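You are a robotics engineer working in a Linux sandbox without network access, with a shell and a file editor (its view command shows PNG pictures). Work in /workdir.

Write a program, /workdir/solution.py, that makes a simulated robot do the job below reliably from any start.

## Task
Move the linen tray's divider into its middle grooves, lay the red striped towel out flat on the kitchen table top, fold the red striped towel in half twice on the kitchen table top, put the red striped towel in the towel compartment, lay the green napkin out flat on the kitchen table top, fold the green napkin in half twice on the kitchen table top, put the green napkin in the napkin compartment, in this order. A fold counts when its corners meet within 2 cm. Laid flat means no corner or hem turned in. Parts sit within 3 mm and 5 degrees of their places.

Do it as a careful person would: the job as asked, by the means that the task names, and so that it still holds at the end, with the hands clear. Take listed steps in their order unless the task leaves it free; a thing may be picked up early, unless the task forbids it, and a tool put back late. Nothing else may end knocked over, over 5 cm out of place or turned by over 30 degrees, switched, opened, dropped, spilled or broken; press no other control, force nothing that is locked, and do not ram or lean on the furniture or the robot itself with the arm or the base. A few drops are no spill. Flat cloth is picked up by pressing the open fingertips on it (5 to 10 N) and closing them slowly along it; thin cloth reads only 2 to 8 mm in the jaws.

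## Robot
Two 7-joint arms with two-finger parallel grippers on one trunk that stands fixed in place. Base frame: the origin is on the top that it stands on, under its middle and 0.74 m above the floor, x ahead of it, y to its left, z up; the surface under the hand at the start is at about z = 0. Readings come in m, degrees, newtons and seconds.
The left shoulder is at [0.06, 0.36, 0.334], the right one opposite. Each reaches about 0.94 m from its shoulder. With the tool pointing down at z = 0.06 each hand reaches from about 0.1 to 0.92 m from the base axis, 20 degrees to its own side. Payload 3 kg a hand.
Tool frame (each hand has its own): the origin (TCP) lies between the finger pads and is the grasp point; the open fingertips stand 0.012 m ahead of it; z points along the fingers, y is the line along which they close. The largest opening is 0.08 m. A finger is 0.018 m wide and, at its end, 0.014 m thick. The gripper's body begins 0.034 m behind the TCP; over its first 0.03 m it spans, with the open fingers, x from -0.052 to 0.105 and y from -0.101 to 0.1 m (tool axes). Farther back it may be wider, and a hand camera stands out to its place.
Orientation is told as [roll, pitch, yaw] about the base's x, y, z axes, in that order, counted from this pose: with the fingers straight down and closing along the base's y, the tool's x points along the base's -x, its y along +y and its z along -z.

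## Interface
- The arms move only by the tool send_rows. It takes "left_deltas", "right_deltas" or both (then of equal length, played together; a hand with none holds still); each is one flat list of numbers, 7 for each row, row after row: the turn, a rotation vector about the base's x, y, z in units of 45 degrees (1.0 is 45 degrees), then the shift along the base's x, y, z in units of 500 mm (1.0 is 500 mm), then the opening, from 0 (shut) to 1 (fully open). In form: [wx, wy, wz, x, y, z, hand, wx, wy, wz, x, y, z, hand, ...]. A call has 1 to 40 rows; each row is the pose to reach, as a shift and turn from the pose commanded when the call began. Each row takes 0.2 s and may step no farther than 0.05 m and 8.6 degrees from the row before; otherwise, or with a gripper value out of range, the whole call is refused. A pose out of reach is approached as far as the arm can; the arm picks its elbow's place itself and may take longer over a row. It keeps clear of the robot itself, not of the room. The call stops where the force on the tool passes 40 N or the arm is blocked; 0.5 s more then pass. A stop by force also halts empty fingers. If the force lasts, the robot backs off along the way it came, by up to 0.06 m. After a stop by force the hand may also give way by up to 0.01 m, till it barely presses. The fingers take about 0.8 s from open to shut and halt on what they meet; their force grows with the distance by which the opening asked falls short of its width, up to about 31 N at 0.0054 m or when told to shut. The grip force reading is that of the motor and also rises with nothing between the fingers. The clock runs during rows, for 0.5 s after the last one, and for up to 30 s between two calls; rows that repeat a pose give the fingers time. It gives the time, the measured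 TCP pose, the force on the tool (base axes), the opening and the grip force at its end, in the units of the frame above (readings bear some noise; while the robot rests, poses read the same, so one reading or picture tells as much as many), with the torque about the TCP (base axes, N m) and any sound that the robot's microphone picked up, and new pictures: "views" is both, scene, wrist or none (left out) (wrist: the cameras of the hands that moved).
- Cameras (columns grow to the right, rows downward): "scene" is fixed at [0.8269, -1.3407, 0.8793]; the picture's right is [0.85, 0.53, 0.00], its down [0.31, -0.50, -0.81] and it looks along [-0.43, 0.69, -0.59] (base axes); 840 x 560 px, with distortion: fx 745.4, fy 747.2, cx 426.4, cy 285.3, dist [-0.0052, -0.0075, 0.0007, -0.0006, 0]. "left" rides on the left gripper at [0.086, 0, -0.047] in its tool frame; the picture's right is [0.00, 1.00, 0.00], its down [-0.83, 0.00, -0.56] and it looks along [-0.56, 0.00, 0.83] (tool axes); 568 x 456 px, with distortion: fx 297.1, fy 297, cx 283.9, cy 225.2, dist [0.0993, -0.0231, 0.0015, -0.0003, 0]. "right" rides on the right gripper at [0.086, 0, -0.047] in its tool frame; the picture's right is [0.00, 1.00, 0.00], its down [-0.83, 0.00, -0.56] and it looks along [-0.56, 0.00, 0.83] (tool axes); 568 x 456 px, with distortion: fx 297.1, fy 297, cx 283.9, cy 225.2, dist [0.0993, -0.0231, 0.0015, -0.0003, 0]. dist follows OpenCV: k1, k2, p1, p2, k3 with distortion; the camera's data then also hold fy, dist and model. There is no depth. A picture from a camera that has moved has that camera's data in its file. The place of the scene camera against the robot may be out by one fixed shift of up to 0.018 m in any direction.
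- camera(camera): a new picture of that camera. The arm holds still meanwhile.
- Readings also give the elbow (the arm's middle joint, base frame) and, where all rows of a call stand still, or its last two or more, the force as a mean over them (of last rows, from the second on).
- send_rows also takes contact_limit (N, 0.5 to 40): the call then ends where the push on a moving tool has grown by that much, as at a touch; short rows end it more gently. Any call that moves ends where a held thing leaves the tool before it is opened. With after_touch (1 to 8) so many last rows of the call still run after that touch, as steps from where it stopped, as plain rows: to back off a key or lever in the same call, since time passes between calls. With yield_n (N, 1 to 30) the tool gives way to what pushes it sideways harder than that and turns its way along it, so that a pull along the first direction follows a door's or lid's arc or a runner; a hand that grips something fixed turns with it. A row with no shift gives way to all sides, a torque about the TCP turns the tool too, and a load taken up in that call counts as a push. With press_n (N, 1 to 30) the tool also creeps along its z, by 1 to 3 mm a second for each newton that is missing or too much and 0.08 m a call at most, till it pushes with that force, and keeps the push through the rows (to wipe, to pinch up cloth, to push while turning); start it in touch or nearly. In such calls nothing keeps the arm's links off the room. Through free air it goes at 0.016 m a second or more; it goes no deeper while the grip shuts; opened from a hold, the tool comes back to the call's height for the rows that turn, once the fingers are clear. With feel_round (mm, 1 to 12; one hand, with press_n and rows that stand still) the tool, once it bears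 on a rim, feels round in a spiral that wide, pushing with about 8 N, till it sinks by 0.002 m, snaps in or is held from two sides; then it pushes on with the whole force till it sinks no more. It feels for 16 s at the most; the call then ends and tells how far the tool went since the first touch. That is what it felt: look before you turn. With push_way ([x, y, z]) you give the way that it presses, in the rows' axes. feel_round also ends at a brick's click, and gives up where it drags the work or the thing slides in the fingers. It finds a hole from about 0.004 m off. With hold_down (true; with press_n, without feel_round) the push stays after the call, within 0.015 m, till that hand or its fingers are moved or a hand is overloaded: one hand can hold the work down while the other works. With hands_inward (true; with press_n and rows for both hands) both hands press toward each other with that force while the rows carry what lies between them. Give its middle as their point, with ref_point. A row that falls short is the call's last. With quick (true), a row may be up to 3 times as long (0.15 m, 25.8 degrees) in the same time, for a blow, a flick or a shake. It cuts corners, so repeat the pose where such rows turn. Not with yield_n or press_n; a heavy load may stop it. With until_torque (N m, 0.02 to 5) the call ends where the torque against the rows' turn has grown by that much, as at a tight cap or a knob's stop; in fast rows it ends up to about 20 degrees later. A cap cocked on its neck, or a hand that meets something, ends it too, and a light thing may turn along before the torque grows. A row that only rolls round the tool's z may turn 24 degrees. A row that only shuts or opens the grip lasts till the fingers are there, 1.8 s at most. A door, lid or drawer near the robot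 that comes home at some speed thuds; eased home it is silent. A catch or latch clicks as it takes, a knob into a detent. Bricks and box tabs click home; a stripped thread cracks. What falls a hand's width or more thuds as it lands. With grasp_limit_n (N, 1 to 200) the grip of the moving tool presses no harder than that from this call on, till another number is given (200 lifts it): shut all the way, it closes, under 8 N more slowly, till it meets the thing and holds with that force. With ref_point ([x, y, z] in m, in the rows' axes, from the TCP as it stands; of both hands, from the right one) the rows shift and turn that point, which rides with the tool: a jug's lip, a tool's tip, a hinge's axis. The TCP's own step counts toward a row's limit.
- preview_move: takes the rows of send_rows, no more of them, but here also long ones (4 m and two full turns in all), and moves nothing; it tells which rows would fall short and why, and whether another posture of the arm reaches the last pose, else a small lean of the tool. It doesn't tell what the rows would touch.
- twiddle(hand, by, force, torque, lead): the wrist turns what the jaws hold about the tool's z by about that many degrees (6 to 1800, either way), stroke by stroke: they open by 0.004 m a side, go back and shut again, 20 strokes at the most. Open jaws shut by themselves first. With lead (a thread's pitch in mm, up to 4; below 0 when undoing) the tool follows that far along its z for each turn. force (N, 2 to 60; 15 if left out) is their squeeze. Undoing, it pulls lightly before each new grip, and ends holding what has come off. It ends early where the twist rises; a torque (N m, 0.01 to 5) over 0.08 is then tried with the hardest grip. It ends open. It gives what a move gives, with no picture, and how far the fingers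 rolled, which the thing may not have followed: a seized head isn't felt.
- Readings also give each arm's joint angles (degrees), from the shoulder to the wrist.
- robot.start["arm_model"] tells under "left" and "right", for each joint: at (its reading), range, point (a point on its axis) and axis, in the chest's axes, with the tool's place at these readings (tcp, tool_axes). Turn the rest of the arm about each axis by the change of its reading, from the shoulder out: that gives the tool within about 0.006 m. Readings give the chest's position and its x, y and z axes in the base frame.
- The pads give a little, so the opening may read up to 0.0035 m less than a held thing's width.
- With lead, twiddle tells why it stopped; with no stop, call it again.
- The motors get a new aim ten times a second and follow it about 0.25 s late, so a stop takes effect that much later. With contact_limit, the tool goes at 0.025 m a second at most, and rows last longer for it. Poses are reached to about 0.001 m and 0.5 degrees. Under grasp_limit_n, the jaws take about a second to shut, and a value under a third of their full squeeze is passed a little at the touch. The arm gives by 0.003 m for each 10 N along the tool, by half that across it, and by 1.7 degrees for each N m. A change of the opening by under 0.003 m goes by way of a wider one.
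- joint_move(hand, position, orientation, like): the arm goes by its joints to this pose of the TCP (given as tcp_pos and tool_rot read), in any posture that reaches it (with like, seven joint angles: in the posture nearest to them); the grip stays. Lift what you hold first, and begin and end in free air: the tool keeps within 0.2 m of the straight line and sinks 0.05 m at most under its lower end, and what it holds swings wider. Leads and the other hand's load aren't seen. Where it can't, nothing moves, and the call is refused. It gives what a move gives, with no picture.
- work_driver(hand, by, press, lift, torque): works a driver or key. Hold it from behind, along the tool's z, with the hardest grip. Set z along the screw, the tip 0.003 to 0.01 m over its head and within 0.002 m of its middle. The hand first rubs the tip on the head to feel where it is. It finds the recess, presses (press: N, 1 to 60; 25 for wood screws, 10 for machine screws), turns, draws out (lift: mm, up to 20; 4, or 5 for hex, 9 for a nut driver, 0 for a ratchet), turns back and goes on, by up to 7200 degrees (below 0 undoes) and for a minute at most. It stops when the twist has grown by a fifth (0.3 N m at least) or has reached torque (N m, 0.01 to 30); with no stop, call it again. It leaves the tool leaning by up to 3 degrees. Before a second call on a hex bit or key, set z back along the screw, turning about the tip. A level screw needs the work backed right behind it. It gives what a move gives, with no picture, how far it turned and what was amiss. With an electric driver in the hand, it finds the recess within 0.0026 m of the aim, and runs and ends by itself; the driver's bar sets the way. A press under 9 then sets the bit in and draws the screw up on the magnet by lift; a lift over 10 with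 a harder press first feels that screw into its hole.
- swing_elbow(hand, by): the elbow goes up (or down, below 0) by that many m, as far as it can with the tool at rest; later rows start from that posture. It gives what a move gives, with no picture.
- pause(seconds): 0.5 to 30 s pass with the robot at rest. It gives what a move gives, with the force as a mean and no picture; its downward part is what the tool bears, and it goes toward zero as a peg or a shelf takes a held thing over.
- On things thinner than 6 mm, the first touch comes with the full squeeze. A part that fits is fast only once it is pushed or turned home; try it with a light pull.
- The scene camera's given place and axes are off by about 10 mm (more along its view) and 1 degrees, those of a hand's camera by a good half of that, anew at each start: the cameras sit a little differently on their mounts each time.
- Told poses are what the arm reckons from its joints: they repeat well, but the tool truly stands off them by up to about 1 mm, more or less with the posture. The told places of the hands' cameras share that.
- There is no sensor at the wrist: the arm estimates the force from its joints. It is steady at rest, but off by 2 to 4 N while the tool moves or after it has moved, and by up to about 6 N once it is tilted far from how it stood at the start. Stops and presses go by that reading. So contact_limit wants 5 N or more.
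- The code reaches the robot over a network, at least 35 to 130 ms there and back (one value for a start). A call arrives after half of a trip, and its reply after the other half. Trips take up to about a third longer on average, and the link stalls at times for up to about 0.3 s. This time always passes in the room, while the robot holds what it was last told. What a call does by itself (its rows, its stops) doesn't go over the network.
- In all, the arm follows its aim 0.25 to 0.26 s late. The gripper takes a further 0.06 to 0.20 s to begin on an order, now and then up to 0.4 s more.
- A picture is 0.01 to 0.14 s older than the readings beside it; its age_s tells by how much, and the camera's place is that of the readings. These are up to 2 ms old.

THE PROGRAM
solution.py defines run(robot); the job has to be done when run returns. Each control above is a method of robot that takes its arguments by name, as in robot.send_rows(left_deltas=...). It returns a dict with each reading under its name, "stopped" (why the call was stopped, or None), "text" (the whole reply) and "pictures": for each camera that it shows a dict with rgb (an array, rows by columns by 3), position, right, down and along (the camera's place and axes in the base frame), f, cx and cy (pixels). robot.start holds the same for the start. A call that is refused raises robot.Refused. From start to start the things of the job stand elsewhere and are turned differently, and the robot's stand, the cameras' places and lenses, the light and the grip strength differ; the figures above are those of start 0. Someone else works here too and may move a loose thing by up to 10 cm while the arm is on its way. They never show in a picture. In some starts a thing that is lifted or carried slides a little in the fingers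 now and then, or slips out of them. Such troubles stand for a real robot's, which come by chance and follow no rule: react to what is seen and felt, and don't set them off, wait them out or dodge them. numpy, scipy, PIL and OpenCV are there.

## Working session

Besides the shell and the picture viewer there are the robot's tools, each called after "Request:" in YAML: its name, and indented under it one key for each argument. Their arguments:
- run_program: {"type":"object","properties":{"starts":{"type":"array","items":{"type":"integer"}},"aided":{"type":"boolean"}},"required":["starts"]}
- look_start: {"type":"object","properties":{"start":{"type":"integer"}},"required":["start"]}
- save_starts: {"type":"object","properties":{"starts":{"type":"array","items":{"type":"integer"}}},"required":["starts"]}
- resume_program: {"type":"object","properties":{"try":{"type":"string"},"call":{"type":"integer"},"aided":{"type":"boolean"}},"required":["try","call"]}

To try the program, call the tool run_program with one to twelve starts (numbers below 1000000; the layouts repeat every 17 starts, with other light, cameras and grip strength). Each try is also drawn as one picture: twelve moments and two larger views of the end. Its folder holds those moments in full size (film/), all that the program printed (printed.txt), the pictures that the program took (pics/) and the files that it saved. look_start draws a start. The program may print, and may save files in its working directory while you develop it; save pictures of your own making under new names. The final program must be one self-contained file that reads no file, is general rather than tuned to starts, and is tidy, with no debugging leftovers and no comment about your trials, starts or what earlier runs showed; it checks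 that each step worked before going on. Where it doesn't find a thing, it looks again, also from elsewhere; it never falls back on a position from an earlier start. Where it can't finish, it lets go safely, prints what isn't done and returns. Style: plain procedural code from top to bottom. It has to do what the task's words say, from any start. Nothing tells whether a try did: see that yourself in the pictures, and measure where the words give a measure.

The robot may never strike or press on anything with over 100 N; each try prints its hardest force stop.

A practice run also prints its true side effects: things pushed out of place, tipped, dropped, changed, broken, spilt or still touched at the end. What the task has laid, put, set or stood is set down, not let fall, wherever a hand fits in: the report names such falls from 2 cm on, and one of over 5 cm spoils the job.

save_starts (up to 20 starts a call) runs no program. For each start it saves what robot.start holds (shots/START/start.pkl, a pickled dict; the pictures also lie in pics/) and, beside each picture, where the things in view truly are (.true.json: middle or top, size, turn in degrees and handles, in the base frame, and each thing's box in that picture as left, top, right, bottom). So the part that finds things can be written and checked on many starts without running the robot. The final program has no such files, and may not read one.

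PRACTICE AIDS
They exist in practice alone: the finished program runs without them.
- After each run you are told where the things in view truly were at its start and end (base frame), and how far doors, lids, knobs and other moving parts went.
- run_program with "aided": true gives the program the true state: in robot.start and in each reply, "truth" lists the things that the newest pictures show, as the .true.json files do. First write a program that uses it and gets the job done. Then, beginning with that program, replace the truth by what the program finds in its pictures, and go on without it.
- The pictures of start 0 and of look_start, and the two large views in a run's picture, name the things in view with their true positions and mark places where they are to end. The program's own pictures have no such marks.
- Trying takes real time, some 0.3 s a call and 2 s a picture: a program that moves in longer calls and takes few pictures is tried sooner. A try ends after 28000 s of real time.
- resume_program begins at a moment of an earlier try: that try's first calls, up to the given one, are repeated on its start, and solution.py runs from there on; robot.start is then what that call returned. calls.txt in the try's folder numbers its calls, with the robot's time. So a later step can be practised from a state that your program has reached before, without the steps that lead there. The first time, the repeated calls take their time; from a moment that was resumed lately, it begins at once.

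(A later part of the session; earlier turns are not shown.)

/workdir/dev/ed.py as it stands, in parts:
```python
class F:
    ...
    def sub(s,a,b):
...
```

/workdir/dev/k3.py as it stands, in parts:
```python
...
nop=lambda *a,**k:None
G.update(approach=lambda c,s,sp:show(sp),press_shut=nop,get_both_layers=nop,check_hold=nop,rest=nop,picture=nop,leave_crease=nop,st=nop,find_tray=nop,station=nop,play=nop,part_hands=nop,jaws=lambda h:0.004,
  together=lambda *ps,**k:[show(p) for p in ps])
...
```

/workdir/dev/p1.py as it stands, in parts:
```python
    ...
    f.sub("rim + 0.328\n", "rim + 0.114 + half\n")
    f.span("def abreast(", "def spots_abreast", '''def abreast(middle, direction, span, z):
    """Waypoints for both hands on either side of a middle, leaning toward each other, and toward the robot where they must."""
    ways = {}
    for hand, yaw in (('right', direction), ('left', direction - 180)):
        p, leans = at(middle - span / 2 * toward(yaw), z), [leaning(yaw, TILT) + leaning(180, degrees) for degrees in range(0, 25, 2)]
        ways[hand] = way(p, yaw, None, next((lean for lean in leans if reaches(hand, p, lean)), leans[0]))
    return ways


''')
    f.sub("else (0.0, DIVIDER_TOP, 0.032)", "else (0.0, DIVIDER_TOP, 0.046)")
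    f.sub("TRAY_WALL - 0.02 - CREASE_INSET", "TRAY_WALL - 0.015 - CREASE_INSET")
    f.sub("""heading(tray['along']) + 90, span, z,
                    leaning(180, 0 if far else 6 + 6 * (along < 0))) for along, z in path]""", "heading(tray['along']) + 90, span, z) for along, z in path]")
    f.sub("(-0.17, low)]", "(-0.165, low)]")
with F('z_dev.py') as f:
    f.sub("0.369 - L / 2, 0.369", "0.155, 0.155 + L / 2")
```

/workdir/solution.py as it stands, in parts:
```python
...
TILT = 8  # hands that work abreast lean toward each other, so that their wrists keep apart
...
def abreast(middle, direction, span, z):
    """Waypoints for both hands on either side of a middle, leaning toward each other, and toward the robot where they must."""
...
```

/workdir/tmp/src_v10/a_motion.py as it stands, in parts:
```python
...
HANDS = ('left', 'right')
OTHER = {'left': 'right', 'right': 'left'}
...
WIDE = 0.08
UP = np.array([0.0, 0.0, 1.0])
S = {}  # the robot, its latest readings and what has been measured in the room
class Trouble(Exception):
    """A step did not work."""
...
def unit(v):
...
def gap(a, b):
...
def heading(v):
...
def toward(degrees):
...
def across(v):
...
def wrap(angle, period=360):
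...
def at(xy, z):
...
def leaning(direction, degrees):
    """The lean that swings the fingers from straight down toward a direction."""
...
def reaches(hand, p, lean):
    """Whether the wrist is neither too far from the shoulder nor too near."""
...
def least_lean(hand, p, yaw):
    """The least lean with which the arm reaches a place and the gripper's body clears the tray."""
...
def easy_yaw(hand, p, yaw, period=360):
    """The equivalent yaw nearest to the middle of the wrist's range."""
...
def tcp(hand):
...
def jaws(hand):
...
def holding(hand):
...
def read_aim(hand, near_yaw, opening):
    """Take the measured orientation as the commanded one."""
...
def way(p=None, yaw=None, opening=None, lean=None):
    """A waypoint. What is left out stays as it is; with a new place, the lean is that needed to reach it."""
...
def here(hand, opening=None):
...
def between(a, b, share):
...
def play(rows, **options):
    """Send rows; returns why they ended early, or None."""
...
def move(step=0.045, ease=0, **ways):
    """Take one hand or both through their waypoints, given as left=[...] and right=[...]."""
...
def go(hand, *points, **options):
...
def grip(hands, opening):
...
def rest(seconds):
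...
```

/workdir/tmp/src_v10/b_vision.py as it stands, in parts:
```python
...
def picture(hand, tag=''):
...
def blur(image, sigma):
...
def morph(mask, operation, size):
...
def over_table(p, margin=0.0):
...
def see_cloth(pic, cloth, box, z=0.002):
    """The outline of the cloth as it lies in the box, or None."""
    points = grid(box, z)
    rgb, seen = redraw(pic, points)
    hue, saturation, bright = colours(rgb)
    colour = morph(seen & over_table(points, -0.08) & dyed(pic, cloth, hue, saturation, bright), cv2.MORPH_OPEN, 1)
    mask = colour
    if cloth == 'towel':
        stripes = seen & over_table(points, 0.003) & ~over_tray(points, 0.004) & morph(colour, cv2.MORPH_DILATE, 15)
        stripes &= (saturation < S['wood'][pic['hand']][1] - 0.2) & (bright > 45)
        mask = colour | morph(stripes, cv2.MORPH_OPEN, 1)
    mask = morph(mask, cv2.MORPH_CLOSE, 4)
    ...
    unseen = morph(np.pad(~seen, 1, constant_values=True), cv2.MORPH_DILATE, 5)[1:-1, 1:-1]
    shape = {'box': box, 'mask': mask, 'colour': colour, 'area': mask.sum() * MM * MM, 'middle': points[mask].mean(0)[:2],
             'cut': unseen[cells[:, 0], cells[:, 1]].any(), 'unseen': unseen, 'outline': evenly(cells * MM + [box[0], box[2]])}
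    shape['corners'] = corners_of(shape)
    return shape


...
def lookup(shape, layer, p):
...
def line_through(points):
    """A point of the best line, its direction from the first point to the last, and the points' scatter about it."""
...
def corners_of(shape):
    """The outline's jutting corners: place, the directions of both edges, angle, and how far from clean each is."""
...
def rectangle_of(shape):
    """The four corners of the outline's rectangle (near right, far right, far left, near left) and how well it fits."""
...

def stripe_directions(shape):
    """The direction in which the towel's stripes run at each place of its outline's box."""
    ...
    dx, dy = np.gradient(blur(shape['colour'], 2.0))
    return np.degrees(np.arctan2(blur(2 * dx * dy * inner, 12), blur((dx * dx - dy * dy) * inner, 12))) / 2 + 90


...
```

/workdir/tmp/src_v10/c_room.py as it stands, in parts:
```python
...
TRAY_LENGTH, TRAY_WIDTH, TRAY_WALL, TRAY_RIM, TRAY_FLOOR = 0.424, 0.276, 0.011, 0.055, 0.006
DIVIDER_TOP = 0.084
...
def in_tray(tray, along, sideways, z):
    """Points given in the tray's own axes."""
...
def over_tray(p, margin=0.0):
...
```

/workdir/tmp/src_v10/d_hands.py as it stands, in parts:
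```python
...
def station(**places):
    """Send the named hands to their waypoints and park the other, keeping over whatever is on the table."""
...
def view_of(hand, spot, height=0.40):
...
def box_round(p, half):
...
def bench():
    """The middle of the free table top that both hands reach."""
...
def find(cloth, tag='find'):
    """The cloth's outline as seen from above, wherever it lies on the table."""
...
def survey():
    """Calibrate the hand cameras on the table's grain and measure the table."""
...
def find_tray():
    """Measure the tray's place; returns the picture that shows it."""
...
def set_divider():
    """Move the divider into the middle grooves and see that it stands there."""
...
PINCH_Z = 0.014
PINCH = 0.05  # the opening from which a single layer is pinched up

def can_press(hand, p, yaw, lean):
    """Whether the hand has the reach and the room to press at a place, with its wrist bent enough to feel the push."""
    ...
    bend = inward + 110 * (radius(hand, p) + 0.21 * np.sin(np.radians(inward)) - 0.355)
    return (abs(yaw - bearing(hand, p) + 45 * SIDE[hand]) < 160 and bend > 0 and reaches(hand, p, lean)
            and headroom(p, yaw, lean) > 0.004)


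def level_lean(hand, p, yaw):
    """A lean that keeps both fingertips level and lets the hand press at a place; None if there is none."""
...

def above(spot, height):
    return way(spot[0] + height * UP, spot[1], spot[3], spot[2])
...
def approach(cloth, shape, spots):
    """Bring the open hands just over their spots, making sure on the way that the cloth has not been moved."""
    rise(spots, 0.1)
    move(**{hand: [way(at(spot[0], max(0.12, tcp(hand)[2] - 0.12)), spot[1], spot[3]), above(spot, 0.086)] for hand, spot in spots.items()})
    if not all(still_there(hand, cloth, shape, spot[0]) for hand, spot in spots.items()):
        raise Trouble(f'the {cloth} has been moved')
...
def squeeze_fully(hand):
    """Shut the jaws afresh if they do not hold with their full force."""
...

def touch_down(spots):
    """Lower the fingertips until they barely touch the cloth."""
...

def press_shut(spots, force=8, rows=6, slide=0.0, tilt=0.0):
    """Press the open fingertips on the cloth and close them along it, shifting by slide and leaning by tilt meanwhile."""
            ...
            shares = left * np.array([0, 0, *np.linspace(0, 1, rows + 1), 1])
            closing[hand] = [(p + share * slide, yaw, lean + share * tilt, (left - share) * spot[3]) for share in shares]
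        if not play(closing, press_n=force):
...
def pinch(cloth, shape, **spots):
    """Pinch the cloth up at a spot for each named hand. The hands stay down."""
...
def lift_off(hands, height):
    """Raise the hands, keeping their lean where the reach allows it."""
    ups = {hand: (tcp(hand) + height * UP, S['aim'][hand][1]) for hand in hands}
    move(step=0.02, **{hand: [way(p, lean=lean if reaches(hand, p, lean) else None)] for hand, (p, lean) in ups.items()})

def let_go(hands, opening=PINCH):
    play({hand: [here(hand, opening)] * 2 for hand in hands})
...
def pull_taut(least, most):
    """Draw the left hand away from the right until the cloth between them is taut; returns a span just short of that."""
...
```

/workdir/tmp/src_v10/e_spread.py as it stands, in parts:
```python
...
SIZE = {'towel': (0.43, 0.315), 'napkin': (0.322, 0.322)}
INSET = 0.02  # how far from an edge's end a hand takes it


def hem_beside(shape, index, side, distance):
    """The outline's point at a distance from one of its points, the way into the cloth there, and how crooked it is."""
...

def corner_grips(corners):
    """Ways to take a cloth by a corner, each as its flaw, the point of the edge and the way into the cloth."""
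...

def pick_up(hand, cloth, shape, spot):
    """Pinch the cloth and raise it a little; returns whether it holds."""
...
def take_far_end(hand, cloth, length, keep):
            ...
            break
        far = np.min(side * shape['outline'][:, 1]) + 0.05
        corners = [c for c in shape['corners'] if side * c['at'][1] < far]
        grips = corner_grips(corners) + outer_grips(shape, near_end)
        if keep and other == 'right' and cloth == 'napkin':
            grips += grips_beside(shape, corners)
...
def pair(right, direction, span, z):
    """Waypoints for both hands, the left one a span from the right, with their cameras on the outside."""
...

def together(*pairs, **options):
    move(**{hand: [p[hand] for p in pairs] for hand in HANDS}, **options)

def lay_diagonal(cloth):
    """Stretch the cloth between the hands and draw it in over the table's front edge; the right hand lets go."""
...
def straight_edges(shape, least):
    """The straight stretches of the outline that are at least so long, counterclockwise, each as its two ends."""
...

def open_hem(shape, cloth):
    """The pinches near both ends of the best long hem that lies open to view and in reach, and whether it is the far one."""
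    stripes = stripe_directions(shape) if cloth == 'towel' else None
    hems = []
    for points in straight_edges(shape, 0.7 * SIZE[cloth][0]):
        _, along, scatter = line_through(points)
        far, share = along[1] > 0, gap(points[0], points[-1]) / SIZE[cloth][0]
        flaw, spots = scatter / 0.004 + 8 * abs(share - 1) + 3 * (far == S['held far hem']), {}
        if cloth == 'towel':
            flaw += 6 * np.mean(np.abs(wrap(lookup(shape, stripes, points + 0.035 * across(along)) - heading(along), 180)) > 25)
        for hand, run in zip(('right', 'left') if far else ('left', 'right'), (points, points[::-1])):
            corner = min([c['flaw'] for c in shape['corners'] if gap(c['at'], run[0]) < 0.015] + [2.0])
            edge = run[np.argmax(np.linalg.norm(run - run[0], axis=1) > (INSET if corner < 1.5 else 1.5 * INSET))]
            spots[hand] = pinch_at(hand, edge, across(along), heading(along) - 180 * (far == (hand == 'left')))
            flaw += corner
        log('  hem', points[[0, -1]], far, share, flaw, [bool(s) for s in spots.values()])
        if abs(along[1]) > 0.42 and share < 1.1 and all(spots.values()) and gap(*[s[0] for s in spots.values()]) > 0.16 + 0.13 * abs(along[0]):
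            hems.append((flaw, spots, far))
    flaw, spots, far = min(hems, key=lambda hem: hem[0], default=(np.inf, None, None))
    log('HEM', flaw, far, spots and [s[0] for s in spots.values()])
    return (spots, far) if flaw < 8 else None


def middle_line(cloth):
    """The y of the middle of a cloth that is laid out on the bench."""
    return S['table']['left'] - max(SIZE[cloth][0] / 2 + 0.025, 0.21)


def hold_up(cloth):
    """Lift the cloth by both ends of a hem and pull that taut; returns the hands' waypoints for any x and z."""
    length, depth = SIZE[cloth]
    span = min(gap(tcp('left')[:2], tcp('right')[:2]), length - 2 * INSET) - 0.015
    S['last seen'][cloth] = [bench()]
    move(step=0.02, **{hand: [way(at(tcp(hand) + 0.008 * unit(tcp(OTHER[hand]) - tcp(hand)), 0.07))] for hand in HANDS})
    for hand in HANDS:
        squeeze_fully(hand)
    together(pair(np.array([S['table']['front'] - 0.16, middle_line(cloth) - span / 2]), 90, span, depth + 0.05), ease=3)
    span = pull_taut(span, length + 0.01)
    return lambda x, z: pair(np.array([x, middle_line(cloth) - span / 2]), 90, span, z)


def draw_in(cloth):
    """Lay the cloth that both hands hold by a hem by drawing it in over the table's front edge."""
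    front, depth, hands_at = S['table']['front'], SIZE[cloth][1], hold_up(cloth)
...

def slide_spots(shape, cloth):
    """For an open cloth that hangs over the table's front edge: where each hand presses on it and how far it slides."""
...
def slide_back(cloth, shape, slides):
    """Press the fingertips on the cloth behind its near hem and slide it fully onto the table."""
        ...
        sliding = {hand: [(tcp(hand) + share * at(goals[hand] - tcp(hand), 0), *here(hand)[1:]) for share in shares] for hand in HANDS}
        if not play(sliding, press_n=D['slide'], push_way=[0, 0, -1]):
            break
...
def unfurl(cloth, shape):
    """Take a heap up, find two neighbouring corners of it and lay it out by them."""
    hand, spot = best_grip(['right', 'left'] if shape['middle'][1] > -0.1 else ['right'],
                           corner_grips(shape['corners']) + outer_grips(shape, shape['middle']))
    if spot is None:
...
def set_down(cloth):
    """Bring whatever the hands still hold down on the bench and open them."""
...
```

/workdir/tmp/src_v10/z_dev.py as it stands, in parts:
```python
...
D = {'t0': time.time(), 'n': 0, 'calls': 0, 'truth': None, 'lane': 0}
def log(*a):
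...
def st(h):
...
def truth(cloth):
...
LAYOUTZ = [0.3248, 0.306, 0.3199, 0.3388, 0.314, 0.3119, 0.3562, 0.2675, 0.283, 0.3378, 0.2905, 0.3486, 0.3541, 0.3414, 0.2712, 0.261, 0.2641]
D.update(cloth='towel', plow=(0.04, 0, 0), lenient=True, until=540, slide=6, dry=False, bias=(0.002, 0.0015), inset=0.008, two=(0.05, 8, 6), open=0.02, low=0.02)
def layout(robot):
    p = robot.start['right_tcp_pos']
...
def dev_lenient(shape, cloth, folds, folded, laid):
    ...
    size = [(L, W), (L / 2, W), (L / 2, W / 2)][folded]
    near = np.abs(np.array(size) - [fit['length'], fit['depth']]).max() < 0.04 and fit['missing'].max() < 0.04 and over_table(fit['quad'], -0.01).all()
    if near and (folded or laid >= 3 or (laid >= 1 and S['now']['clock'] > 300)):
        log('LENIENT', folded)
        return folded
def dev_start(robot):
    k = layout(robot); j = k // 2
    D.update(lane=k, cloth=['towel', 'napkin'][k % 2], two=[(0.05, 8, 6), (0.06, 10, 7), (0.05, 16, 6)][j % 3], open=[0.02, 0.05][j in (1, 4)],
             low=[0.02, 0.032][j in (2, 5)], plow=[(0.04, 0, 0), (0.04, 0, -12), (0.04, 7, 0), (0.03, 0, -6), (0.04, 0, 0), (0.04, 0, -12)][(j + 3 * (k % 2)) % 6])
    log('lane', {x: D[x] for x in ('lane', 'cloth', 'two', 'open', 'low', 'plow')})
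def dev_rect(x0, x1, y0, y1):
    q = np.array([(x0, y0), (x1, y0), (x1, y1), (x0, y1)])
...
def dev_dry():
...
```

```bash
cd /workdir && cp -r src tmp/src_v11 && cat dev/ed.py && cd dev && python - <<'EOF'
from ed import F
with F('d_hands.py') as f:
    f.span('def level_lean', 'def above', '''def level_lean(hand, p, yaw, tilt):
    """The lean nearest to a tilt that keeps both fingertips level and lets the hand press at a place; None if there is none."""
    leans = (leaning(yaw, degrees) for degrees in sorted(range(-39, 22, 3), key=lambda degrees: abs(degrees - tilt)))
    return next((lean for lean in leans if can_press(hand, p, yaw, lean)), None)


def pinch_at(hand, edge, inward, yaw=None, tilt=0):
    """The waypoint for pinching a cloth at a point of its edge, closing across it; None if out of reach."""
    p = at(edge + inward * (PINCH / 2 - 0.003), PINCH_Z)
    if not over_table(at(edge, 0), 0.002) or over_tray(p, 0.045):
        return None
    easiest = easy_yaw(hand, p, heading(inward) + 90, 180)
    for yaw in [easiest, easy_yaw(hand, p, easiest + 180)] if yaw is None else [easy_yaw(hand, p, yaw)]:
        lean = level_lean(hand, p, yaw, tilt)
        if lean is not None:
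            return way(p, yaw, PINCH, lean)
    return None


def leaned(hand, p, yaw, opening, lean):
    """A waypoint that has a given lean if the reach allows it."""
    return way(p, yaw, opening, lean if reaches(hand, p, lean) else None)


''')
    f.sub('''    move(**{hand: [way(at(spot[0], max(0.12, tcp(hand)[2] - 0.12)), spot[1], spot[3]), above(spot, 0.086)] for hand, spot in spots.items()})
''','''    move(**{hand: [leaned(hand, at(p, max(0.12, tcp(hand)[2] - 0.15)), yaw, opening, lean), above(spots[hand], 0.086)]
            for hand, (p, yaw, lean, opening) in spots.items()})
''')
    f.span('def press_shut', '    touch_down(spots)', '''def press_shut(spots, force=8, rows=6, slide=0.0):
    """Press the open fingertips on the cloth and close them along it, shifting by slide meanwhile."""
''')
    f.sub('yaw, lean + share * tilt, (left', 'yaw, lean, (left')
    f.span('    ups = {hand: (tcp', 'def let_go', '''    move(step=0.02, **{hand: [leaned(hand, tcp(hand) + height * UP, None, None, S['aim'][hand][1])] for hand in hands})


''')
with F('e_spread.py') as f:
    f.span('def corner_grips', 'def pick_up', '''def crosswise(shape, points, along):
    """Whether the cloth's stripes, which follow its long hems, run across a direction at the given places."""
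    if shape['stripes'] is None:
        return False
    return np.mean(np.abs(wrap(lookup(shape, shape['stripes'], points) - heading(along), 180)) > 30)


def corner_grips(shape, corners):
    """Ways to take a cloth at a corner, each as its flaw, the point of the edge, the way into the cloth and the hand's yaw.

    A hem is better than the very tip, which may stay curled after the pinch.
    """
    grips = []
    for corner in corners:
        edges = corner['back'], corner['ahead']
        grips.append((corner['flaw'] + 3, corner['at'], unit(sum(edges)), None))
        narrow = max(0, PINCH / np.tan(np.radians(corner['angle'])))
        for along, side in (edges, edges[::-1]) if 55 < corner['angle'] < 150 else ():
            edge, inward = corner['at'] + (0.017 + narrow) * along, unit(side - (side @ along) * along)
            flaw = corner['flaw'] + narrow / 0.03 + 0.7 * crosswise(shape, edge + 0.025 * (inward + along), along)
            grips.append((flaw, edge, inward, heading(along)))
    return grips


def grips_beside(shape, corners):
    """Ways to take a cloth a little beside a corner."""
    beside = [(corner['flaw'], side, *hem_beside(shape, corner['index'], side, 0.055)) for corner in corners for side in (-1, 1)]
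    return [(flaw + crooked - 1.5, edge, inward, heading(inward) - 90) for flaw, side, edge, inward, crooked in beside]


def outer_grips(shape, centre):
    """Ways to take a cloth anywhere on its outline, the farther from a centre the better."""
    grips = []
    for index in range(0, len(shape['outline']), 15):
        edge, inward, crooked = hem_beside(shape, index, 1, 0.025)
        if not lookup(shape, shape['unseen'], edge):
            grips.append((gap(edge, centre), edge, inward))
    farthest = max([distance for distance, _, _ in grips], default=0)
    return [(7 + 50 * (farthest - distance), edge, inward, None) for distance, edge, inward in grips]


def best_grip(hands, grips):
    """The hand and the pinch for the best of the grips that is in reach and has not been tried in vain."""
    for flaw, edge, inward, yaw in sorted(grips, key=lambda g: g[0]):
        for hand in hands:
            spot = pinch_at(hand, edge, inward, yaw) or pinch_at(hand, edge, inward)
            if spot and all(gap(spot[0], old) > 0.015 for old in S['tried']):
                log('edge spot', flaw, 'tip' if yaw is None else 'hem', hand, spot[0], spot[1], yaw)
                return hand, spot
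    return None, None


''')
    f.sub("heading(inward) - 90) for flaw, side,", "heading(inward) - 90 * side) for flaw, side,")
    f.span("        far = np.min(side * shape", "        if keep and other", '''        tip = np.min(side * shape['outline'][:, 1])
        corners = [{**c, 'flaw': c['flaw'] + 40 * max(0, side * c['at'][1] - tip)} for c in shape['corners'] if side * c['at'][1] < tip + 0.05]
        grips = corner_grips(shape, corners) + outer_grips(shape, near_end)
''')
    f.sub("corner_grips(shape['corners']) + outer", "corner_grips(shape, shape['corners']) + outer")
    f.span('def together', 'def lay_diagonal', '''def abreast(middle, direction, span, z):
    """Waypoints for both hands on either side of a middle. They lean toward each other, which keeps their wrists apart."""
    ways, tilt = {}, np.interp(span, [0.13, 0.19], [14, TILT])
    for hand, yaw in (('right', direction), ('left', direction - 180)):
        p, leans = at(middle - span / 2 * toward(yaw), z), [leaning(yaw, tilt) + leaning(180, degrees) for degrees in range(0, 25, 2)]
        ways[hand] = way(p, yaw, None, next((lean for lean in leans if reaches(hand, p, lean)), least_lean(hand, p, yaw)))
    return ways


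def held_line():
    """The middle, the direction and the length of the line from the right hand to the left."""
    right, left = tcp('right')[:2], tcp('left')[:2]
    return (right + left) / 2, wrap(heading(left - right)), gap(right, left)


def together(*pairs, **options):
    move(**{hand: [p[hand] for p in pairs] for hand in HANDS}, **options)


''')
    f.sub("INSET = 0.02  # how far from an edge's end a hand takes it\n", "INSET = 0.02  # how far from an edge's end a hand takes it\nTILT = 8  # by how much hands that work abreast lean toward each other\n")
    f.span('def open_hem', 'def slide_spots', '''def open_hem(shape, cloth):
    """The best long hem on the cloth's far or right side: its flaw, whether it is the far one, and the pinches near its ends."""
    hems = []
    for points in straight_edges(shape, 0.7 * SIZE[cloth][0]):
        _, along, scatter = line_through(points)
        far, share = heading(along) > 45, gap(points[0], points[-1]) / SIZE[cloth][0]
        flaw, spots = scatter / 0.004 + 10 * abs(share - 1) + 6 * crosswise(shape, points + 0.035 * across(along), along), {}
        if not -30 < heading(along) < 155 or share > 1.1:
            continue
        for hand, run, yaw in (('right', points, heading(along)), ('left', points[::-1], heading(along) - 180)):
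            corner = min([c['flaw'] for c in shape['corners'] if gap(c['at'], run[0]) < 0.015] + [2.0])
            edge = run[np.argmax(np.linalg.norm(run - run[0], axis=1) > (INSET if corner < 1.5 else 1.5 * INSET))]
            spots[hand] = pinch_at(hand, edge, across(along), yaw, 0 if far else TILT)
            flaw += corner
        log('  hem', points[[0, -1]], far, share, flaw, [bool(s) for s in spots.values()])
        if flaw < 8 and all(spots.values()) and gap(spots['left'][0], spots['right'][0]) > 0.16 + 0.07 * abs(along[0]):
            hems.append((flaw, far, spots))
    hem = min(hems, key=lambda hem: hem[0] + 1.5 * (hem[1] and S['laid outward'] > 0), default=None)
    log('HEM', *(hem[:2] if hem else (np.inf, None)))
    return hem


def middle_line(cloth):
    """The y of the middle of a cloth that is laid out on the bench."""
    return S['table']['left'] - max(SIZE[cloth][0] / 2 + 0.025, 0.22)


def hold_up(cloth):
    """Lift the cloth by both ends of a hem and pull that taut; returns the span between the hands."""
    length, depth = SIZE[cloth]
    middle, direction, span = held_line()
    span, goal = min(span, length - 2 * INSET) - 0.015, np.array([S['table']['front'] - 0.16, middle_line(cloth)])
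    S['last seen'][cloth] = [bench()]
    move(step=0.02, **{hand: [leaned(hand, at(tcp(hand) + 0.008 * unit(tcp(OTHER[hand]) - tcp(hand)), 0.07), None, None, S['aim'][hand][1])]
                       for hand in HANDS})
    for hand in HANDS:
        squeeze_fully(hand)
    together(*[abreast(*between((middle, direction, span, 0.07), (goal, 90, span, depth + 0.05), share)) for share in (1 / 3, 2 / 3, 1)], ease=3)
    return pull_taut(span, length + 0.01)


def hem_at(cloth, span, x, z):
    return pair(np.array([x, middle_line(cloth) - span / 2]), 90, span, z)


def draw_in(cloth, span):
    """Lay the cloth that both hands hold by a hem by drawing it in over the table's front edge."""
    front, depth = S['table']['front'], SIZE[cloth][1]
    near = front + 0.02 - depth
    together(*[hem_at(cloth, span, front + 0.05, z) for z in (depth + 0.03, 0.08)], ease=3)
    log('hung', truth(cloth))
    together(*[hem_at(cloth, span, x, z) for x, z in ((front - 0.06, 0.06), (near + 0.03, 0.045), (near, 0.025))], step=0.025)
    let_go(HANDS)
    S['laid outward'] = 0


def lay_outward(cloth, span):
    """Lay the cloth that both hands hold by a hem away from the robot, letting go past the table's edge, where the pinch falls open."""
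    end, depth = S['table']['front'] + 0.008, SIZE[cloth][1]
    together(hem_at(cloth, span, end - depth - 0.005, depth + 0.015), ease=4)
    rest(0.5)
    picture('right', 'out'); log('OUT', st('left'), truth(cloth))
    together(*[hem_at(cloth, span, x, z) for x, z in ((end - depth + 0.06, depth - 0.03), (end - 0.02, 0.04), (end, 0.02))], step=0.022)
    let_go(HANDS)
    S['laid outward'] += 1


def lay_by_hem(cloth, shape, flaw, far, spots):
    """Lay the cloth again by an open hem. A hem with a fault is drawn in, so that it hangs free the next time."""
    if not pinch(cloth, shape, **spots):
        raise Trouble('a pinch missed')
    span = hold_up(cloth)
    faulty = span < SIZE[cloth][0] - 0.075 or (far and S['laid outward'] >= (1 if flaw > 2.5 else 2))
    (draw_in if faulty else lay_outward)(cloth, span)


''')
    f.sub("        draw_in(cloth)\n", "        draw_in(cloth, hold_up(cloth))\n")
    f.sub("press_n=D['slide']", "press_n=6")
with F('b_vision.py') as f:
    f.sub("    shape['corners'] = corners_of(shape)\n", "    shape['corners'] = corners_of(shape)\n    shape['stripes'] = stripe_directions(mask, colour) if cloth == 'towel' else None\n")
    f.sub("'mask': mask, 'colour': colour, 'area'", "'mask': mask, 'area'")
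    f.span("def stripe_directions", "    return np.degrees(np.arctan2(blur(2", '''def stripe_directions(mask, colour):
    """The direction in which the towel's stripes run at each place."""
    inner = morph(mask, cv2.MORPH_ERODE, 6)
    dx, dy = np.gradient(blur(colour, 2.0))
''')
EOF
cat > ../src/f_fold.py <<'EOF'


# ---------------------------------------------------------------- folding and putting away

BOTH_LAYERS = 0.0032  # the least that the jaws read on four thicknesses of cloth
JAMMED = 0.009  # from this reading on, cloth stands crosswise in the jaws


def folds_shown(shape, cloth):
    """0 for a cloth that lies flat and square to the table, 1 or 2 for one neatly folded so often, else None."""
    fit, (length, depth) = rectangle_of(shape), SIZE[cloth]
    log('RECT', fit['quad'], fit['missing'], fit['stray'], fit['length'], fit['depth'], shape['area'], truth(cloth))
    if shape['cut'] or fit['missing'].max() > 0.012 or fit['stray'] > 0.012:
        return None
    for folds, size in enumerate([(length, depth), (length / 2, depth), (length / 2, depth / 2)]):
        misfit = np.array(size) - [fit['length'], fit['depth']]
        if misfit.min() > -0.012 and misfit.max() < 0.009 + 0.003 * folds and over_table(fit['quad'], -0.012 if folds else -0.004).all():
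            return folds
    return None


def spots_abreast(right, left, opening):
    """The pinches at two places, closing across the line between them; None if they are out of reach."""
    ways = abreast((right + left) / 2, wrap(heading(left - right)), gap(right, left), PINCH_Z)
    ways = {hand: (*w[:3], opening) for hand, w in ways.items()}
    return ways if all(can_press(hand, *w[:3]) and over_table(w[0], 0.003) for hand, w in ways.items()) else None


def crease_spots(shape, folds):
    """The pinches at both ends of the next crease: the first one runs along x, the second along y."""
    quad = np.roll(rectangle_of(shape)['quad'], 1 - folds, 0)
    right, left = (quad[0] + quad[1]) / 2, (quad[2] + quad[3]) / 2
    along, insets = unit(left - right), (0.018, D['inset']) if folds else (0.015, 0.015)
    shift = -0.002 * across(along)
    return spots_abreast(right + shift + insets[0] * along, left + shift - insets[1] * along, PINCH)


def take_both_layers(spots):
    """Take a folded cloth by its middle line. At the open edge a pinch would only get the upper layer.

    So the left hand pinches both layers up at the folded edge; the right one closes loosely on that ridge and runs it out.
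    """
    p, yaw, _, opening = spots['left']
    press_shut({'left': way(p, yaw, opening, leaning(yaw, 15))}, 10)
    if not holding('left'):
        raise Trouble('a pinch missed')
    end, yaw = spots['right'][:2]
    z, lean, along = tcp('left')[2] + 0.002, leaning(yaw, 16), unit(tcp('left')[:2] - end[:2])
    start = tcp('left')[:2] - D['near'] * along
    if D['raise']: lift_off(['left'], D['raise'])
    go('right', way(at(start, z + 0.025), lean=lean), way(at(start, z + 0.004), lean=lean), step=0.025)
    go('right', way(at(start, z), lean=lean))
    picture('right', 'ridge')
    go('right', way(at(start - 0.0075 * along, z), opening=0.008, lean=lean), way(at(start - 0.009 * along, z), lean=lean), step=0.001)
    log('ZIP', jaws('right'), truth(D['cloth'])[0])
    go('right', way(at(end, z), lean=lean), step=0.008)
    grip(['right'], 0)
    squeeze_fully('right')
    picture('right', 'two'); log('TWO', jaws('right'), jaws('left'), truth(D['cloth'])[0])
    if not BOTH_LAYERS < jaws('right') < JAMMED:
        raise Trouble('the fingers did not get both layers')


def check_hold(cloth):
    if not all(holding(hand) for hand in HANDS):
        raise Trouble(f'the {cloth} is not in both hands')


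def leave_crease():
    """Open both hands a little and take them away, the left one first."""
    play({hand: [here(hand, 0.02)] * 2 for hand in HANDS})
    move(step=0.015, **{hand: [way(tcp(hand) + 0.035 * UP, lean=S['aim'][hand][1])] for hand in HANDS})
    part_hands()


def part_hands():
    go('left', way(tcp('left') + [0.01, 0.08, 0.1], lean=S['aim']['left'][1]))


def fold(cloth, shape, folds):
    """Lift the cloth by both ends of its middle line, so that its halves fall together, and draw it down on the table again.

    The first fold is drawn leftward, grazing the table at first; the second in over the table's front edge.
    """
    spots = crease_spots(shape, folds)
    approach(cloth, shape, spots)
    (take_both_layers if folds else press_shut)(spots)
    check_hold(cloth)
    middle, direction, span = held_line()
    half, front, rim = SIZE[cloth][folds] / 2, S['table']['front'], S['tray']['middle'][1] + TRAY_WIDTH / 2
    if folds:
        y, out = rim + 0.138 + span / 2, front + 0.038
        lifted = [((max(middle[0], front - 0.15), y - 0.01), half + 0.03), ((out, y - 0.015), half + 0.03)]
        laid = [((out, y - 0.015), half - 0.055), ((front - 0.05, y), 0.07), ((front - 0.09, y), 0.045), ((front + 0.017 - half, y), D['low'])]
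    else:
        x, end = front - 0.02 - span / 2, rim + 0.114 + half
        lifted = [((x, middle[1] - 0.05), half - 0.02), ((x, middle[1] - 0.1), half + 0.03), ((x, rim + 0.025), half + 0.025)]
        laid = [((x, rim + 0.04), half + 0.004), ((x, rim + 0.11), half - 0.012), ((x, rim + 0.15), half - 0.035), ((x, end - 0.035), 0.04), ((x, end), 0.02)]
    S['last seen'][cloth] = [bench()]
    together(abreast(middle, direction, span, 0.05), *[abreast(p, 90 * folds, span, z) for p, z in lifted], step=0.025, ease=3)
    rest(0.5)
    picture('left', 'hung'); log('FOLD hung', st('left'), st('right'), truth(cloth)[0])
    check_hold(cloth)
    laid = [abreast(p, 90 * folds, span, z) for p, z in laid]
    for pose, share in zip(laid[-3:], (0.5, 1, 1)) if folds else ():
        pose['right'] = way(*pose['right'][:2], lean=pose['right'][2] + leaning(0, share * D['end']))
    together(*laid, step=0.02)
    picture('left', 'laid'); log('FOLD laid', st('left'), st('right'), truth(cloth)[0])
    leave_crease()


def carry_spots(shape):
    """The pinches at both ends of the second crease, with the near fingers beside the cloth."""
    quad = rectangle_of(shape)['quad']
    along = unit(quad[3] - quad[0])
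    right, left = quad[[0, 3]] - 0.012 * across(along)
    return spots_abreast(right + 0.021 * along, left - 0.013 * along, 0.04)


def put_away(cloth, shape):
    """Take the folded cloth by its crease and draw it into its compartment over that one's far side."""
    if 'half' not in S: set_divider()
    find_tray()
    station(left=view_of('left', bench(), 0.3))
    spots, tray, far = carry_spots(shape), S['tray'], S['half'][cloth] > 0
    approach(cloth, shape, spots)
    inward = -across(unit(spots['left'][0] - spots['right'][0]))
    press_shut(spots, 8, 5, at(0.018 * inward, 0))
    picture('left', 'plow'); log('PLOW', jaws('left'), jaws('right'), truth(cloth)[0])
    if not holding('left') or jaws('right') < BOTH_LAYERS:
        raise Trouble('a pinch missed')
    middle, direction, span = held_line()
    length = SIZE[cloth][1] / 2
    side, top, low = (TRAY_LENGTH / 2, TRAY_RIM, 0.054) if far else (0.0, DIVIDER_TOP, 0.046)
    sideways = 0.0 if far else TRAY_WIDTH / 2 - TRAY_WALL - 0.03 - span / 2
    path = [(0.02, length + 0.11), (0.02, length + top - 0.035), (-0.06, length + top - 0.055), (-0.125, top + 0.015), (-0.165, low)]
    path = [abreast(in_tray(tray, side + along, sideways, 0.0)[:2], heading(tray['along']) + 90, span, z) for along, z in path]
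    S['last seen'][cloth] = [tray['middle']]
    together(abreast(middle + 0.01 * inward, direction, span, 0.05), abreast(middle + 0.06 * inward, 90, span, length + 0.11), path[0], step=0.028, ease=3)
    rest(0.5)
    picture('left', 'carry'); log('CARRY', st('left'), st('right'), truth(cloth)[0])
    check_hold(cloth)
    together(*path[1:], step=0.018)
    picture('left', 'put'); log('PUT', st('left'), st('right'), truth(cloth)[0])
    play({hand: [here(hand, 0.018)] * 2 for hand in HANDS})
    together({hand: way(tcp(hand) + 0.03 * UP, lean=S['aim'][hand][1]) for hand in HANDS}, path[2], step=0.025)
    part_hands()


def stowed(cloth):
    """Whether the cloth lies neatly folded in its compartment."""
    pic = find_tray()
    middle = in_tray(S['tray'], S['half'][cloth] * 0.103, 0.0, 0.0)
    shape = see_cloth(pic, cloth, box_round(middle, 0.15), TRAY_FLOOR + 0.005)
    log('STOWED', truth(cloth))
    return shape is not None and (folds_shown(shape, cloth) == 2 or D['lenient'])


def spread(cloth, shape):
    """The next step toward laying the cloth flat."""
    slides = slide_spots(shape, cloth) if not S['slid'] else None
    S['slid'] = bool(slides)
    if slides:
        return slide_back(cloth, shape, slides)
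    hem = open_hem(shape, cloth) if S['passes'] < 6 and shape['area'] > 0.55 * np.prod(SIZE[cloth]) else None
    S['passes'] = S['passes'] + 1 if hem else 0
    if hem:
        lay_by_hem(cloth, shape, *hem)
    else:
        unfurl(cloth, shape)


def do_cloth(cloth):
    """Look at the cloth and do its next step, until it lies in its compartment. A spoilt step is done afresh."""
    S.update({'tried': [], 'laid outward': 0, 'passes': 0, 'slid': False})
    folded = snags = 0
    for attempt in range(60):
        if S['now']['clock'] > D['until']: return
        try:
            shape = find(cloth)
            folds = folds_shown(shape, cloth) if snags < 3 else None
            log('STATE', folds, folded, S['passes'], truth(cloth)[1])
            folds = dev_lenient(shape, cloth, folds, folded, S['passes']) if snags < 3 else None
            if folds == folded == 2 and carry_spots(shape):
                put_away(cloth, shape)
                if stowed(cloth):
                    return
            elif folds in (0, 1) and folds <= folded and crease_spots(shape, folds):
                folded, S['passes'] = folds + 1, 0
                fold(cloth, shape, folds)
            else:
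                folded = 0
                spread(cloth, shape)
            snags = 0
        except Trouble as trouble:
            log('TROUBLE', trouble, st('left'), st('right'))
            snags += 1
            recover(cloth)
    raise Trouble(f'the {cloth} is not folded and put away')


def recover(cloth):
    for attempt in range(3):
        try:
            return set_down(cloth)
        except Trouble as trouble:
            log('TROUBLE in set_down', trouble, st('left'), st('right'))
    grip(HANDS, PINCH)


def run(robot):
    S.update({'robot': robot, 'now': {k: v for k, v in robot.start.items() if k != 'pictures'}, 'aim': {}, 'wood': {},
              'mount': {hand: np.zeros(6) for hand in HANDS}, 'last seen': {'towel': [], 'napkin': []}})
    for hand in HANDS:
        read_aim(hand, 0, WIDE)
    dev_start(robot)
    try:
        survey()
        find_tray()
        if D['dry']: return dev_dry()
        do_cloth(D['cloth'])
        D['cloth'] = 'towel' if D['cloth'] == 'napkin' else 'napkin'
        do_cloth(D['cloth'])
    except Exception:
        log(traceback.format_exc())
EOF
sed -n '/def corner_grips/,/def outer_grips/p' ../src/e_spread.py
```

```text
class F:
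    def __init__(s,name): s.p='/workdir/src/'+name; s.t=open(s.p).read()
    def sub(s,a,b):
        assert s.t.count(a)==1,(s.t.count(a),a)
        s.t=s.t.replace(a,b); return s
    def span(s,a,b,new):
        i=s.t.index(a); j=s.t.index(b,i) if b else len(s.t)
        s.t=s.t[:i]+new+s.t[j:]; return s
    def __enter__(s): return s
    def __exit__(s,e,*a):
        if e is None: open(s.p,'w').write(s.t)
def corner_grips(shape, corners):
    """Ways to take a cloth at a corner, each as its flaw, the point of the edge, the way into the cloth and the hand's yaw.

    A hem is better than the very tip, which may stay curled after the pinch.
    """
    grips = []
    for corner in corners:
        edges = corner['back'], corner['ahead']
        grips.append((corner['flaw'] + 3, corner['at'], unit(sum(edges)), None))
        narrow = max(0, PINCH / np.tan(np.radians(corner['angle'])))
        for along, side in (edges, edges[::-1]) if 55 < corner['angle'] < 150 else ():
            edge, inward = corner['at'] + (0.017 + narrow) * along, unit(side - (side @ along) * along)
            flaw = corner['flaw'] + narrow / 0.03 + 0.7 * crosswise(shape, edge + 0.025 * (inward + along), along)
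            grips.append((flaw, edge, inward, heading(along)))
    return grips


def grips_beside(shape, corners):
    """Ways to take a cloth a little beside a corner."""
    beside = [(corner['flaw'], side, *hem_beside(shape, corner['index'], side, 0.055)) for corner in corners for side in (-1, 1)]
    return [(flaw + crooked - 1.5, edge, inward, heading(inward) - 90 * side) for flaw, side, edge, inward, crooked in beside]


def outer_grips(shape, centre):
```

```bash
cd /workdir/dev && python - <<'EOF'
from ed import F
with F('z_dev.py') as f:
    f.span("D.update(cloth='towel'", "def layout", "D.update(cloth='towel', lenient=True, until=760, dry=False, inset=0.009, near=0.105, low=0.03, end=0); D['raise'] = 0\n")
    f.span("    near = np.abs(np.array(size)", "        log('LENIENT'", '''    near = np.abs(np.array(size) - [fit['length'], fit['depth']]).max() < (0.03 if folded else 0.014) and fit['missing'].max() < 0.025 and over_table(fit['quad'], -0.012).all()
    if near and (folded or laid >= 4):
''')
    f.span("    D.update(lane=k", "def dev_rect", '''    D.update(lane=k, cloth=['towel', 'napkin'][k % 2], inset=[0.009, 0.006][j in (1, 4)], near=[0.105, 0.097][j in (2, 3)], end=[0, 20][j % 2])
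    D['raise'] = [0, 0.008][j in (0, 3, 4)]
    log('lane', {x: D[x] for x in ('lane', 'cloth', 'inset', 'near', 'end', 'raise')})
''')
EOF
sed -i 's/get_both_layers=nop/take_both_layers=nop/' k3.py && python k3.py && cd .. && ./build.sh && python -m pyflakes solution.py 2>/dev/null | head
```

```text
towel f1
   r[303, 294, 14] ln[0, -8] hr33 q4 90 q7 77 l[588, 294, 14] ln[0, 8] hr33 q4 123 q7 -174 gap 71bc
   r[303, 294, 50] ln[0, -8] hr69 q4 92 q7 77 l[588, 294, 50] ln[0, 8] hr69 q4 124 q7 -174 gap 71bc
   r[303, 244, 195] ln[0, -8] hr214 q4 106 q7 75 l[588, 244, 195] ln[0, 8] hr214 q4 122 q7 -169 gap 60fl
   r[303, 194, 245] ln[0, -8] hr264 q4 115 q7 74 l[588, 194, 245] ln[0, 8] hr264 q4 117 q7 -165 gap 48fl
   r[303, 66, 240] ln[0, -8] hr190 q4 139 q7 70 l[588, 66, 240] ln[0, 8] hr226 q4 106 q7 -154 gap 82fl
   r[303, 81, 219] ln[0, -8] hr169 q4 138 q7 71 l[588, 81, 219] ln[0, 8] hr205 q4 109 q7 -155 gap 83fl
   r[303, 151, 203] ln[0, -8] hr222 q4 125 q7 74 l[588, 151, 203] ln[0, 8] hr222 q4 116 q7 -161 gap 73fl
   r[303, 191, 180] ln[0, -8] hr199 q4 118 q7 75 l[588, 191, 180] ln[0, 8] hr199 q4 119 q7 -165 gap 74fl
   r[303, 335, 40] ln[0, -8] hr59 q4 79 q7 77 l[588, 335, 40] ln[0, 8] hr59 q4 124 q7 -178 gap 55bw
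   r[303, 370, 20] ln[0, -8] hr39 q4 64 q7 77 l[588, 370, 20] ln[0, 8] hr39 q4 124 q7 -181 gap 38bw
f2
   r[438, 173, 14] ln[8, 0] hr33 q4 106 q7 -41 l[438, 361, 14] ln[-8, 0] hr33 q4 156 q7 -101 gap 96cc
   r[438, 173, 50] ln[8, 0] hr69 q4 108 q7 -41 l[438, 361, 50] ln[-8, 0] hr69 q4 157 q7 -114 gap 79wl
   r[458, 169, 188] ln[8, 0] hr206 q4 107 q7 -42 l[458, 357, 188] ln[-8, 0] hr206 q4 155 q7 -102 gap 96cc
   r[646, 164, 188] ln[8, 0] hr206 q4 65 q7 -52 l[646, 352, 188] ln[-8, 0] hr206 q4 119 q7 -98 gap 96cc
   r[646, 164, 103] ln[8, 0] hr121 q4 65 q7 -52 l[646, 352, 103] ln[-8, 0] hr121 q4 119 q7 -99 gap 96cc
   r[558, 179, 70] ln[8, 0] hr89 q4 85 q7 -48 l[558, 367, 70] ln[-8, 0] hr89 q4 137 q7 -105 gap 93wl
   r[518, 179, 45] ln[8, 0] hr64 q4 93 q7 -46 l[518, 367, 45] ln[-8, 0] hr64 q4 143 q7 -107 gap 90wl
   r[468, 179, 30] ln[8, 0] hr49 q4 101 q7 -43 l[468, 367, 30] ln[-8, 0] hr49 q4 152 q7 -107 gap 89wl
put
   r[440, 174, 14] ln[9, 0] hr31 q4 106 q7 -41 l[440, 355, 14] ln[-9, 0] hr31 q4 156 q7 -101 gap 90cc
   r[450, 174, 50] ln[9, 0] hr67 q4 106 q7 -42 l[450, 355, 50] ln[-9, 0] hr67 q4 155 q7 -113 gap 78wl
   r[500, 174, 268] ln[9, 0] hr285 q4 96 q7 -44 l[500, 355, 268] ln[-9, 0] hr285 q4 144 q7 -99 gap 90cc
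   r[585, -187, 268] ln[9, 0] hr246 q4 124 q7 -81 l[585, -7, 268] ln[-9, 0] hr246 q4 107 q7 -62 gap 90cc
   r[585, -187, 178] ln[9, 0] hr156 q4 128 q7 -84 l[585, -7, 178] ln[-9, 0] hr156 q4 111 q7 -63 gap 90cc
   r[505, -187, 158] ln[9, 0] hr107 q4 143 q7 -84 l[505, -7, 158] ln[-9, 0] hr107 q4 126 q7 -61 gap 90cc
   r[440, -187, 70] ln[9, 0] hr20 q4 153 q7 -89 l[440, -7, 70] ln[-9, 0] hr20 q4 135 q7 -58 gap 90cc
   r[400, -187, 54] ln[9, 0] hr4 q4 159 q7 -84 l[400, -7, 54] ln[-9, 0] hr4 q4 140 q7 -54 gap 90cc
   l[400, -7, 84] ln[-9, 0] hr34 q4 141 q7 -56 r[400, -187, 84] ln[9, 0] hr34 q4 160 q7 -93 gap 90cc
   r[505, -187, 158] ln[9, 0] hr107 q4 143 q7 -84 l[505, -7, 158] ln[-9, 0] hr107 q4 126 q7 -61 gap 90cc
napkin f1
   r[296, 314, 14] ln[0, -8] hr33 q4 85 q7 77 l[588, 314, 14] ln[0, 8] hr33 q4 123 q7 -176 gap 57bc
   r[296, 314, 50] ln[0, -8] hr69 q4 87 q7 77 l[588, 314, 50] ln[0, 8] hr69 q4 124 q7 -176 gap 57bc
   r[296, 264, 141] ln[0, -8] hr160 q4 102 q7 76 l[588, 264, 141] ln[0, 8] hr160 q4 124 q7 -171 gap 68sw
   r[296, 214, 191] ln[0, -8] hr210 q4 113 q7 76 l[588, 214, 191] ln[0, 8] hr210 q4 121 q7 -167 gap 71fl
   r[296, 66, 186] ln[0, -8] hr143 q4 142 q7 73 l[588, 66, 186] ln[0, 8] hr172 q4 108 q7 -154 gap 99fl
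   r[296, 81, 165] ln[0, -8] hr122 q4 140 q7 74 l[588, 81, 165] ln[0, 8] hr151 q4 110 q7 -156 gap 101fl
   r[296, 151, 149] ln[0, -8] hr168 q4 127 q7 76 l[588, 151, 149] ln[0, 8] hr168 q4 117 q7 -161 gap 95fl
   r[296, 191, 126] ln[0, -8] hr145 q4 119 q7 76 l[588, 191, 126] ln[0, 8] hr145 q4 120 q7 -165 gap 98fl
   r[296, 281, 40] ln[0, -8] hr59 q4 96 q7 77 l[588, 281, 40] ln[0, 8] hr59 q4 123 q7 -173 gap 70bc
   r[296, 316, 20] ln[0, -8] hr39 q4 85 q7 77 l[588, 316, 20] ln[0, 8] hr39 q4 123 q7 -176 gap 56bc
f2Traceback (most recent call last):
  File "/workdir/dev/k3.py", line 20, in <module>
    fold(cloth,dev_rect(0.593-W,0.593,0.155,0.155+L/2),1); print('put')
    ~~~~^^^^^^^^^^^^^^^^^^^^^^^^^^^^^^^^^^^^^^^^^^^^^^^^^
  File "/workdir/src/f_fold.py", line 86, in fold
    approach(cloth, shape, spots)
    ~~~~~~~~^^^^^^^^^^^^^^^^^^^^^
  File "/workdir/dev/k3.py", line 14, in <lambda>
    G.update(approach=lambda c,s,sp:show(sp),press_shut=nop,take_both_layers=nop,check_hold=nop,rest=nop,picture=nop,leave_crease=nop,st=nop,find_tray=nop,station=nop,play=nop,part_hands=nop,jaws=lambda h:0.004,
                                    ~~~~^^^^
  File "/workdir/dev/k3.py", line 7, in show
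    for h,w in ws.items():
               ^^^^^^^^
AttributeError: 'NoneType' object has no attribute 'items'
```

```bash
cd /workdir/dev && python - <<'EOF'
from ed import F
with F('d_hands.py') as f:
    f.sub("def can_press(hand, p, yaw, lean):","def can_press(hand, p, yaw, lean, least_bend=0):")
    f.sub("and bend > 0 and","and bend > least_bend and")
with F('f_fold.py') as f:
    f.sub("can_press(hand, *w[:3]) and","can_press(hand, *w[:3], -6) and")
    f.sub("((front + 0.017 - half, y), D['low'])","((front - 0.136, y), D['low'])")
    f.sub("x, end = front - 0.02 - span / 2, rim","x, end = front - 0.161, rim")
EOF
python k3.py | sed -n '/napkin f1/,$p' | tail -21 && cd .. && ./build.sh && python -c "import ast;ast.parse(open('solution.py').read())"
```

```text
   r[301, 316, 20] ln[0, -8] hr39 q4 84 q7 77 l[593, 316, 20] ln[0, 8] hr39 q4 122 q7 -176 gap 61bc
f2
   r[434, 173, 14] ln[14, 0] hr22 q4 109 q7 -45 l[434, 307, 14] ln[-14, 0] hr22 q4 157 q7 -95 gap 54cc
   r[434, 173, 50] ln[14, 0] hr58 q4 111 q7 -45 l[434, 307, 50] ln[-14, 0] hr58 q4 156 q7 -125 gap 52wl
   r[458, 169, 191] ln[14, 0] hr199 q4 110 q7 -47 l[458, 303, 191] ln[-14, 0] hr199 q4 155 q7 -102 gap 54cc
   r[646, 164, 191] ln[14, 0] hr199 q4 70 q7 -55 l[646, 298, 191] ln[-14, 0] hr199 q4 118 q7 -99 gap 54cc
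   r[646, 164, 106] ln[14, 0] hr114 q4 70 q7 -56 l[646, 298, 106] ln[-14, 0] hr114 q4 119 q7 -101 gap 54cc
   r[558, 179, 70] ln[14, 0] hr78 q4 89 q7 -52 l[558, 313, 70] ln[-14, 0] hr78 q4 136 q7 -108 gap 54cc
   r[518, 179, 45] ln[14, 0] hr53 q4 96 q7 -50 l[518, 313, 45] ln[-14, 0] hr53 q4 143 q7 -110 gap 54cc
   r[472, 179, 30] ln[14, 0] hr38 q4 103 q7 -47 l[472, 313, 30] ln[-14, 0] hr38 q4 151 q7 -108 gap 54cc
put
   r[436, 174, 14] ln[14, 0] hr22 q4 109 q7 -45 l[436, 301, 14] ln[-14, 0] hr22 q4 156 q7 -94 gap 48cc
   r[446, 174, 50] ln[14, 0] hr58 q4 109 q7 -46 l[446, 301, 50] ln[-14, 0] hr58 q4 154 q7 -122 gap 48cc
   r[496, 174, 271] ln[14, 0] hr279 q4 100 q7 -47 l[496, 301, 271] ln[-14, 0] hr279 q4 144 q7 -97 gap 48cc
   r[373, -127, 271] ln[14, 2] hr195 q4 157 q7 -66 l[373, 0, 271] ln[-14, 0] hr220 q4 145 q7 -53 gap 48cc
   r[373, -127, 210] ln[14, 0] hr134 q4 161 q7 -71 l[373, 0, 210] ln[-14, 0] hr159 q4 147 q7 -58 gap 48cc
   r[293, -127, 190] ln[14, 18] hr94 q4 163 q7 -72 l[293, 0, 190] ln[-14, 0] hr139 q4 157 q7 -50 gap 50cc
   r[228, -127, 99] ln[-8, 6] hr31 q4 170 q7 -36 l[228, 0, 99] ln[-14, 0] hr48 q4 159 q7 -69 gap 26cc
   r[188, -127, 46] ln[-9, 5] hr8 q4 172 q7 -29 l[188, 0, 46] ln[-14, 0] hr24 q4 163 q7 -15 gap 25cc
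   l[188, 0, 76] ln[-14, 0] hr54 q4 165 q7 -13 r[188, -127, 76] REACH ln[-9, 5] hr38 q4 173 q7 -29 gap 25cc
   r[293, -127, 190] ln[14, 18] hr94 q4 163 q7 -72 l[293, 0, 190] ln[-14, 0] hr139 q4 157 q7 -50 gap 50cc
1678 solution.py
```

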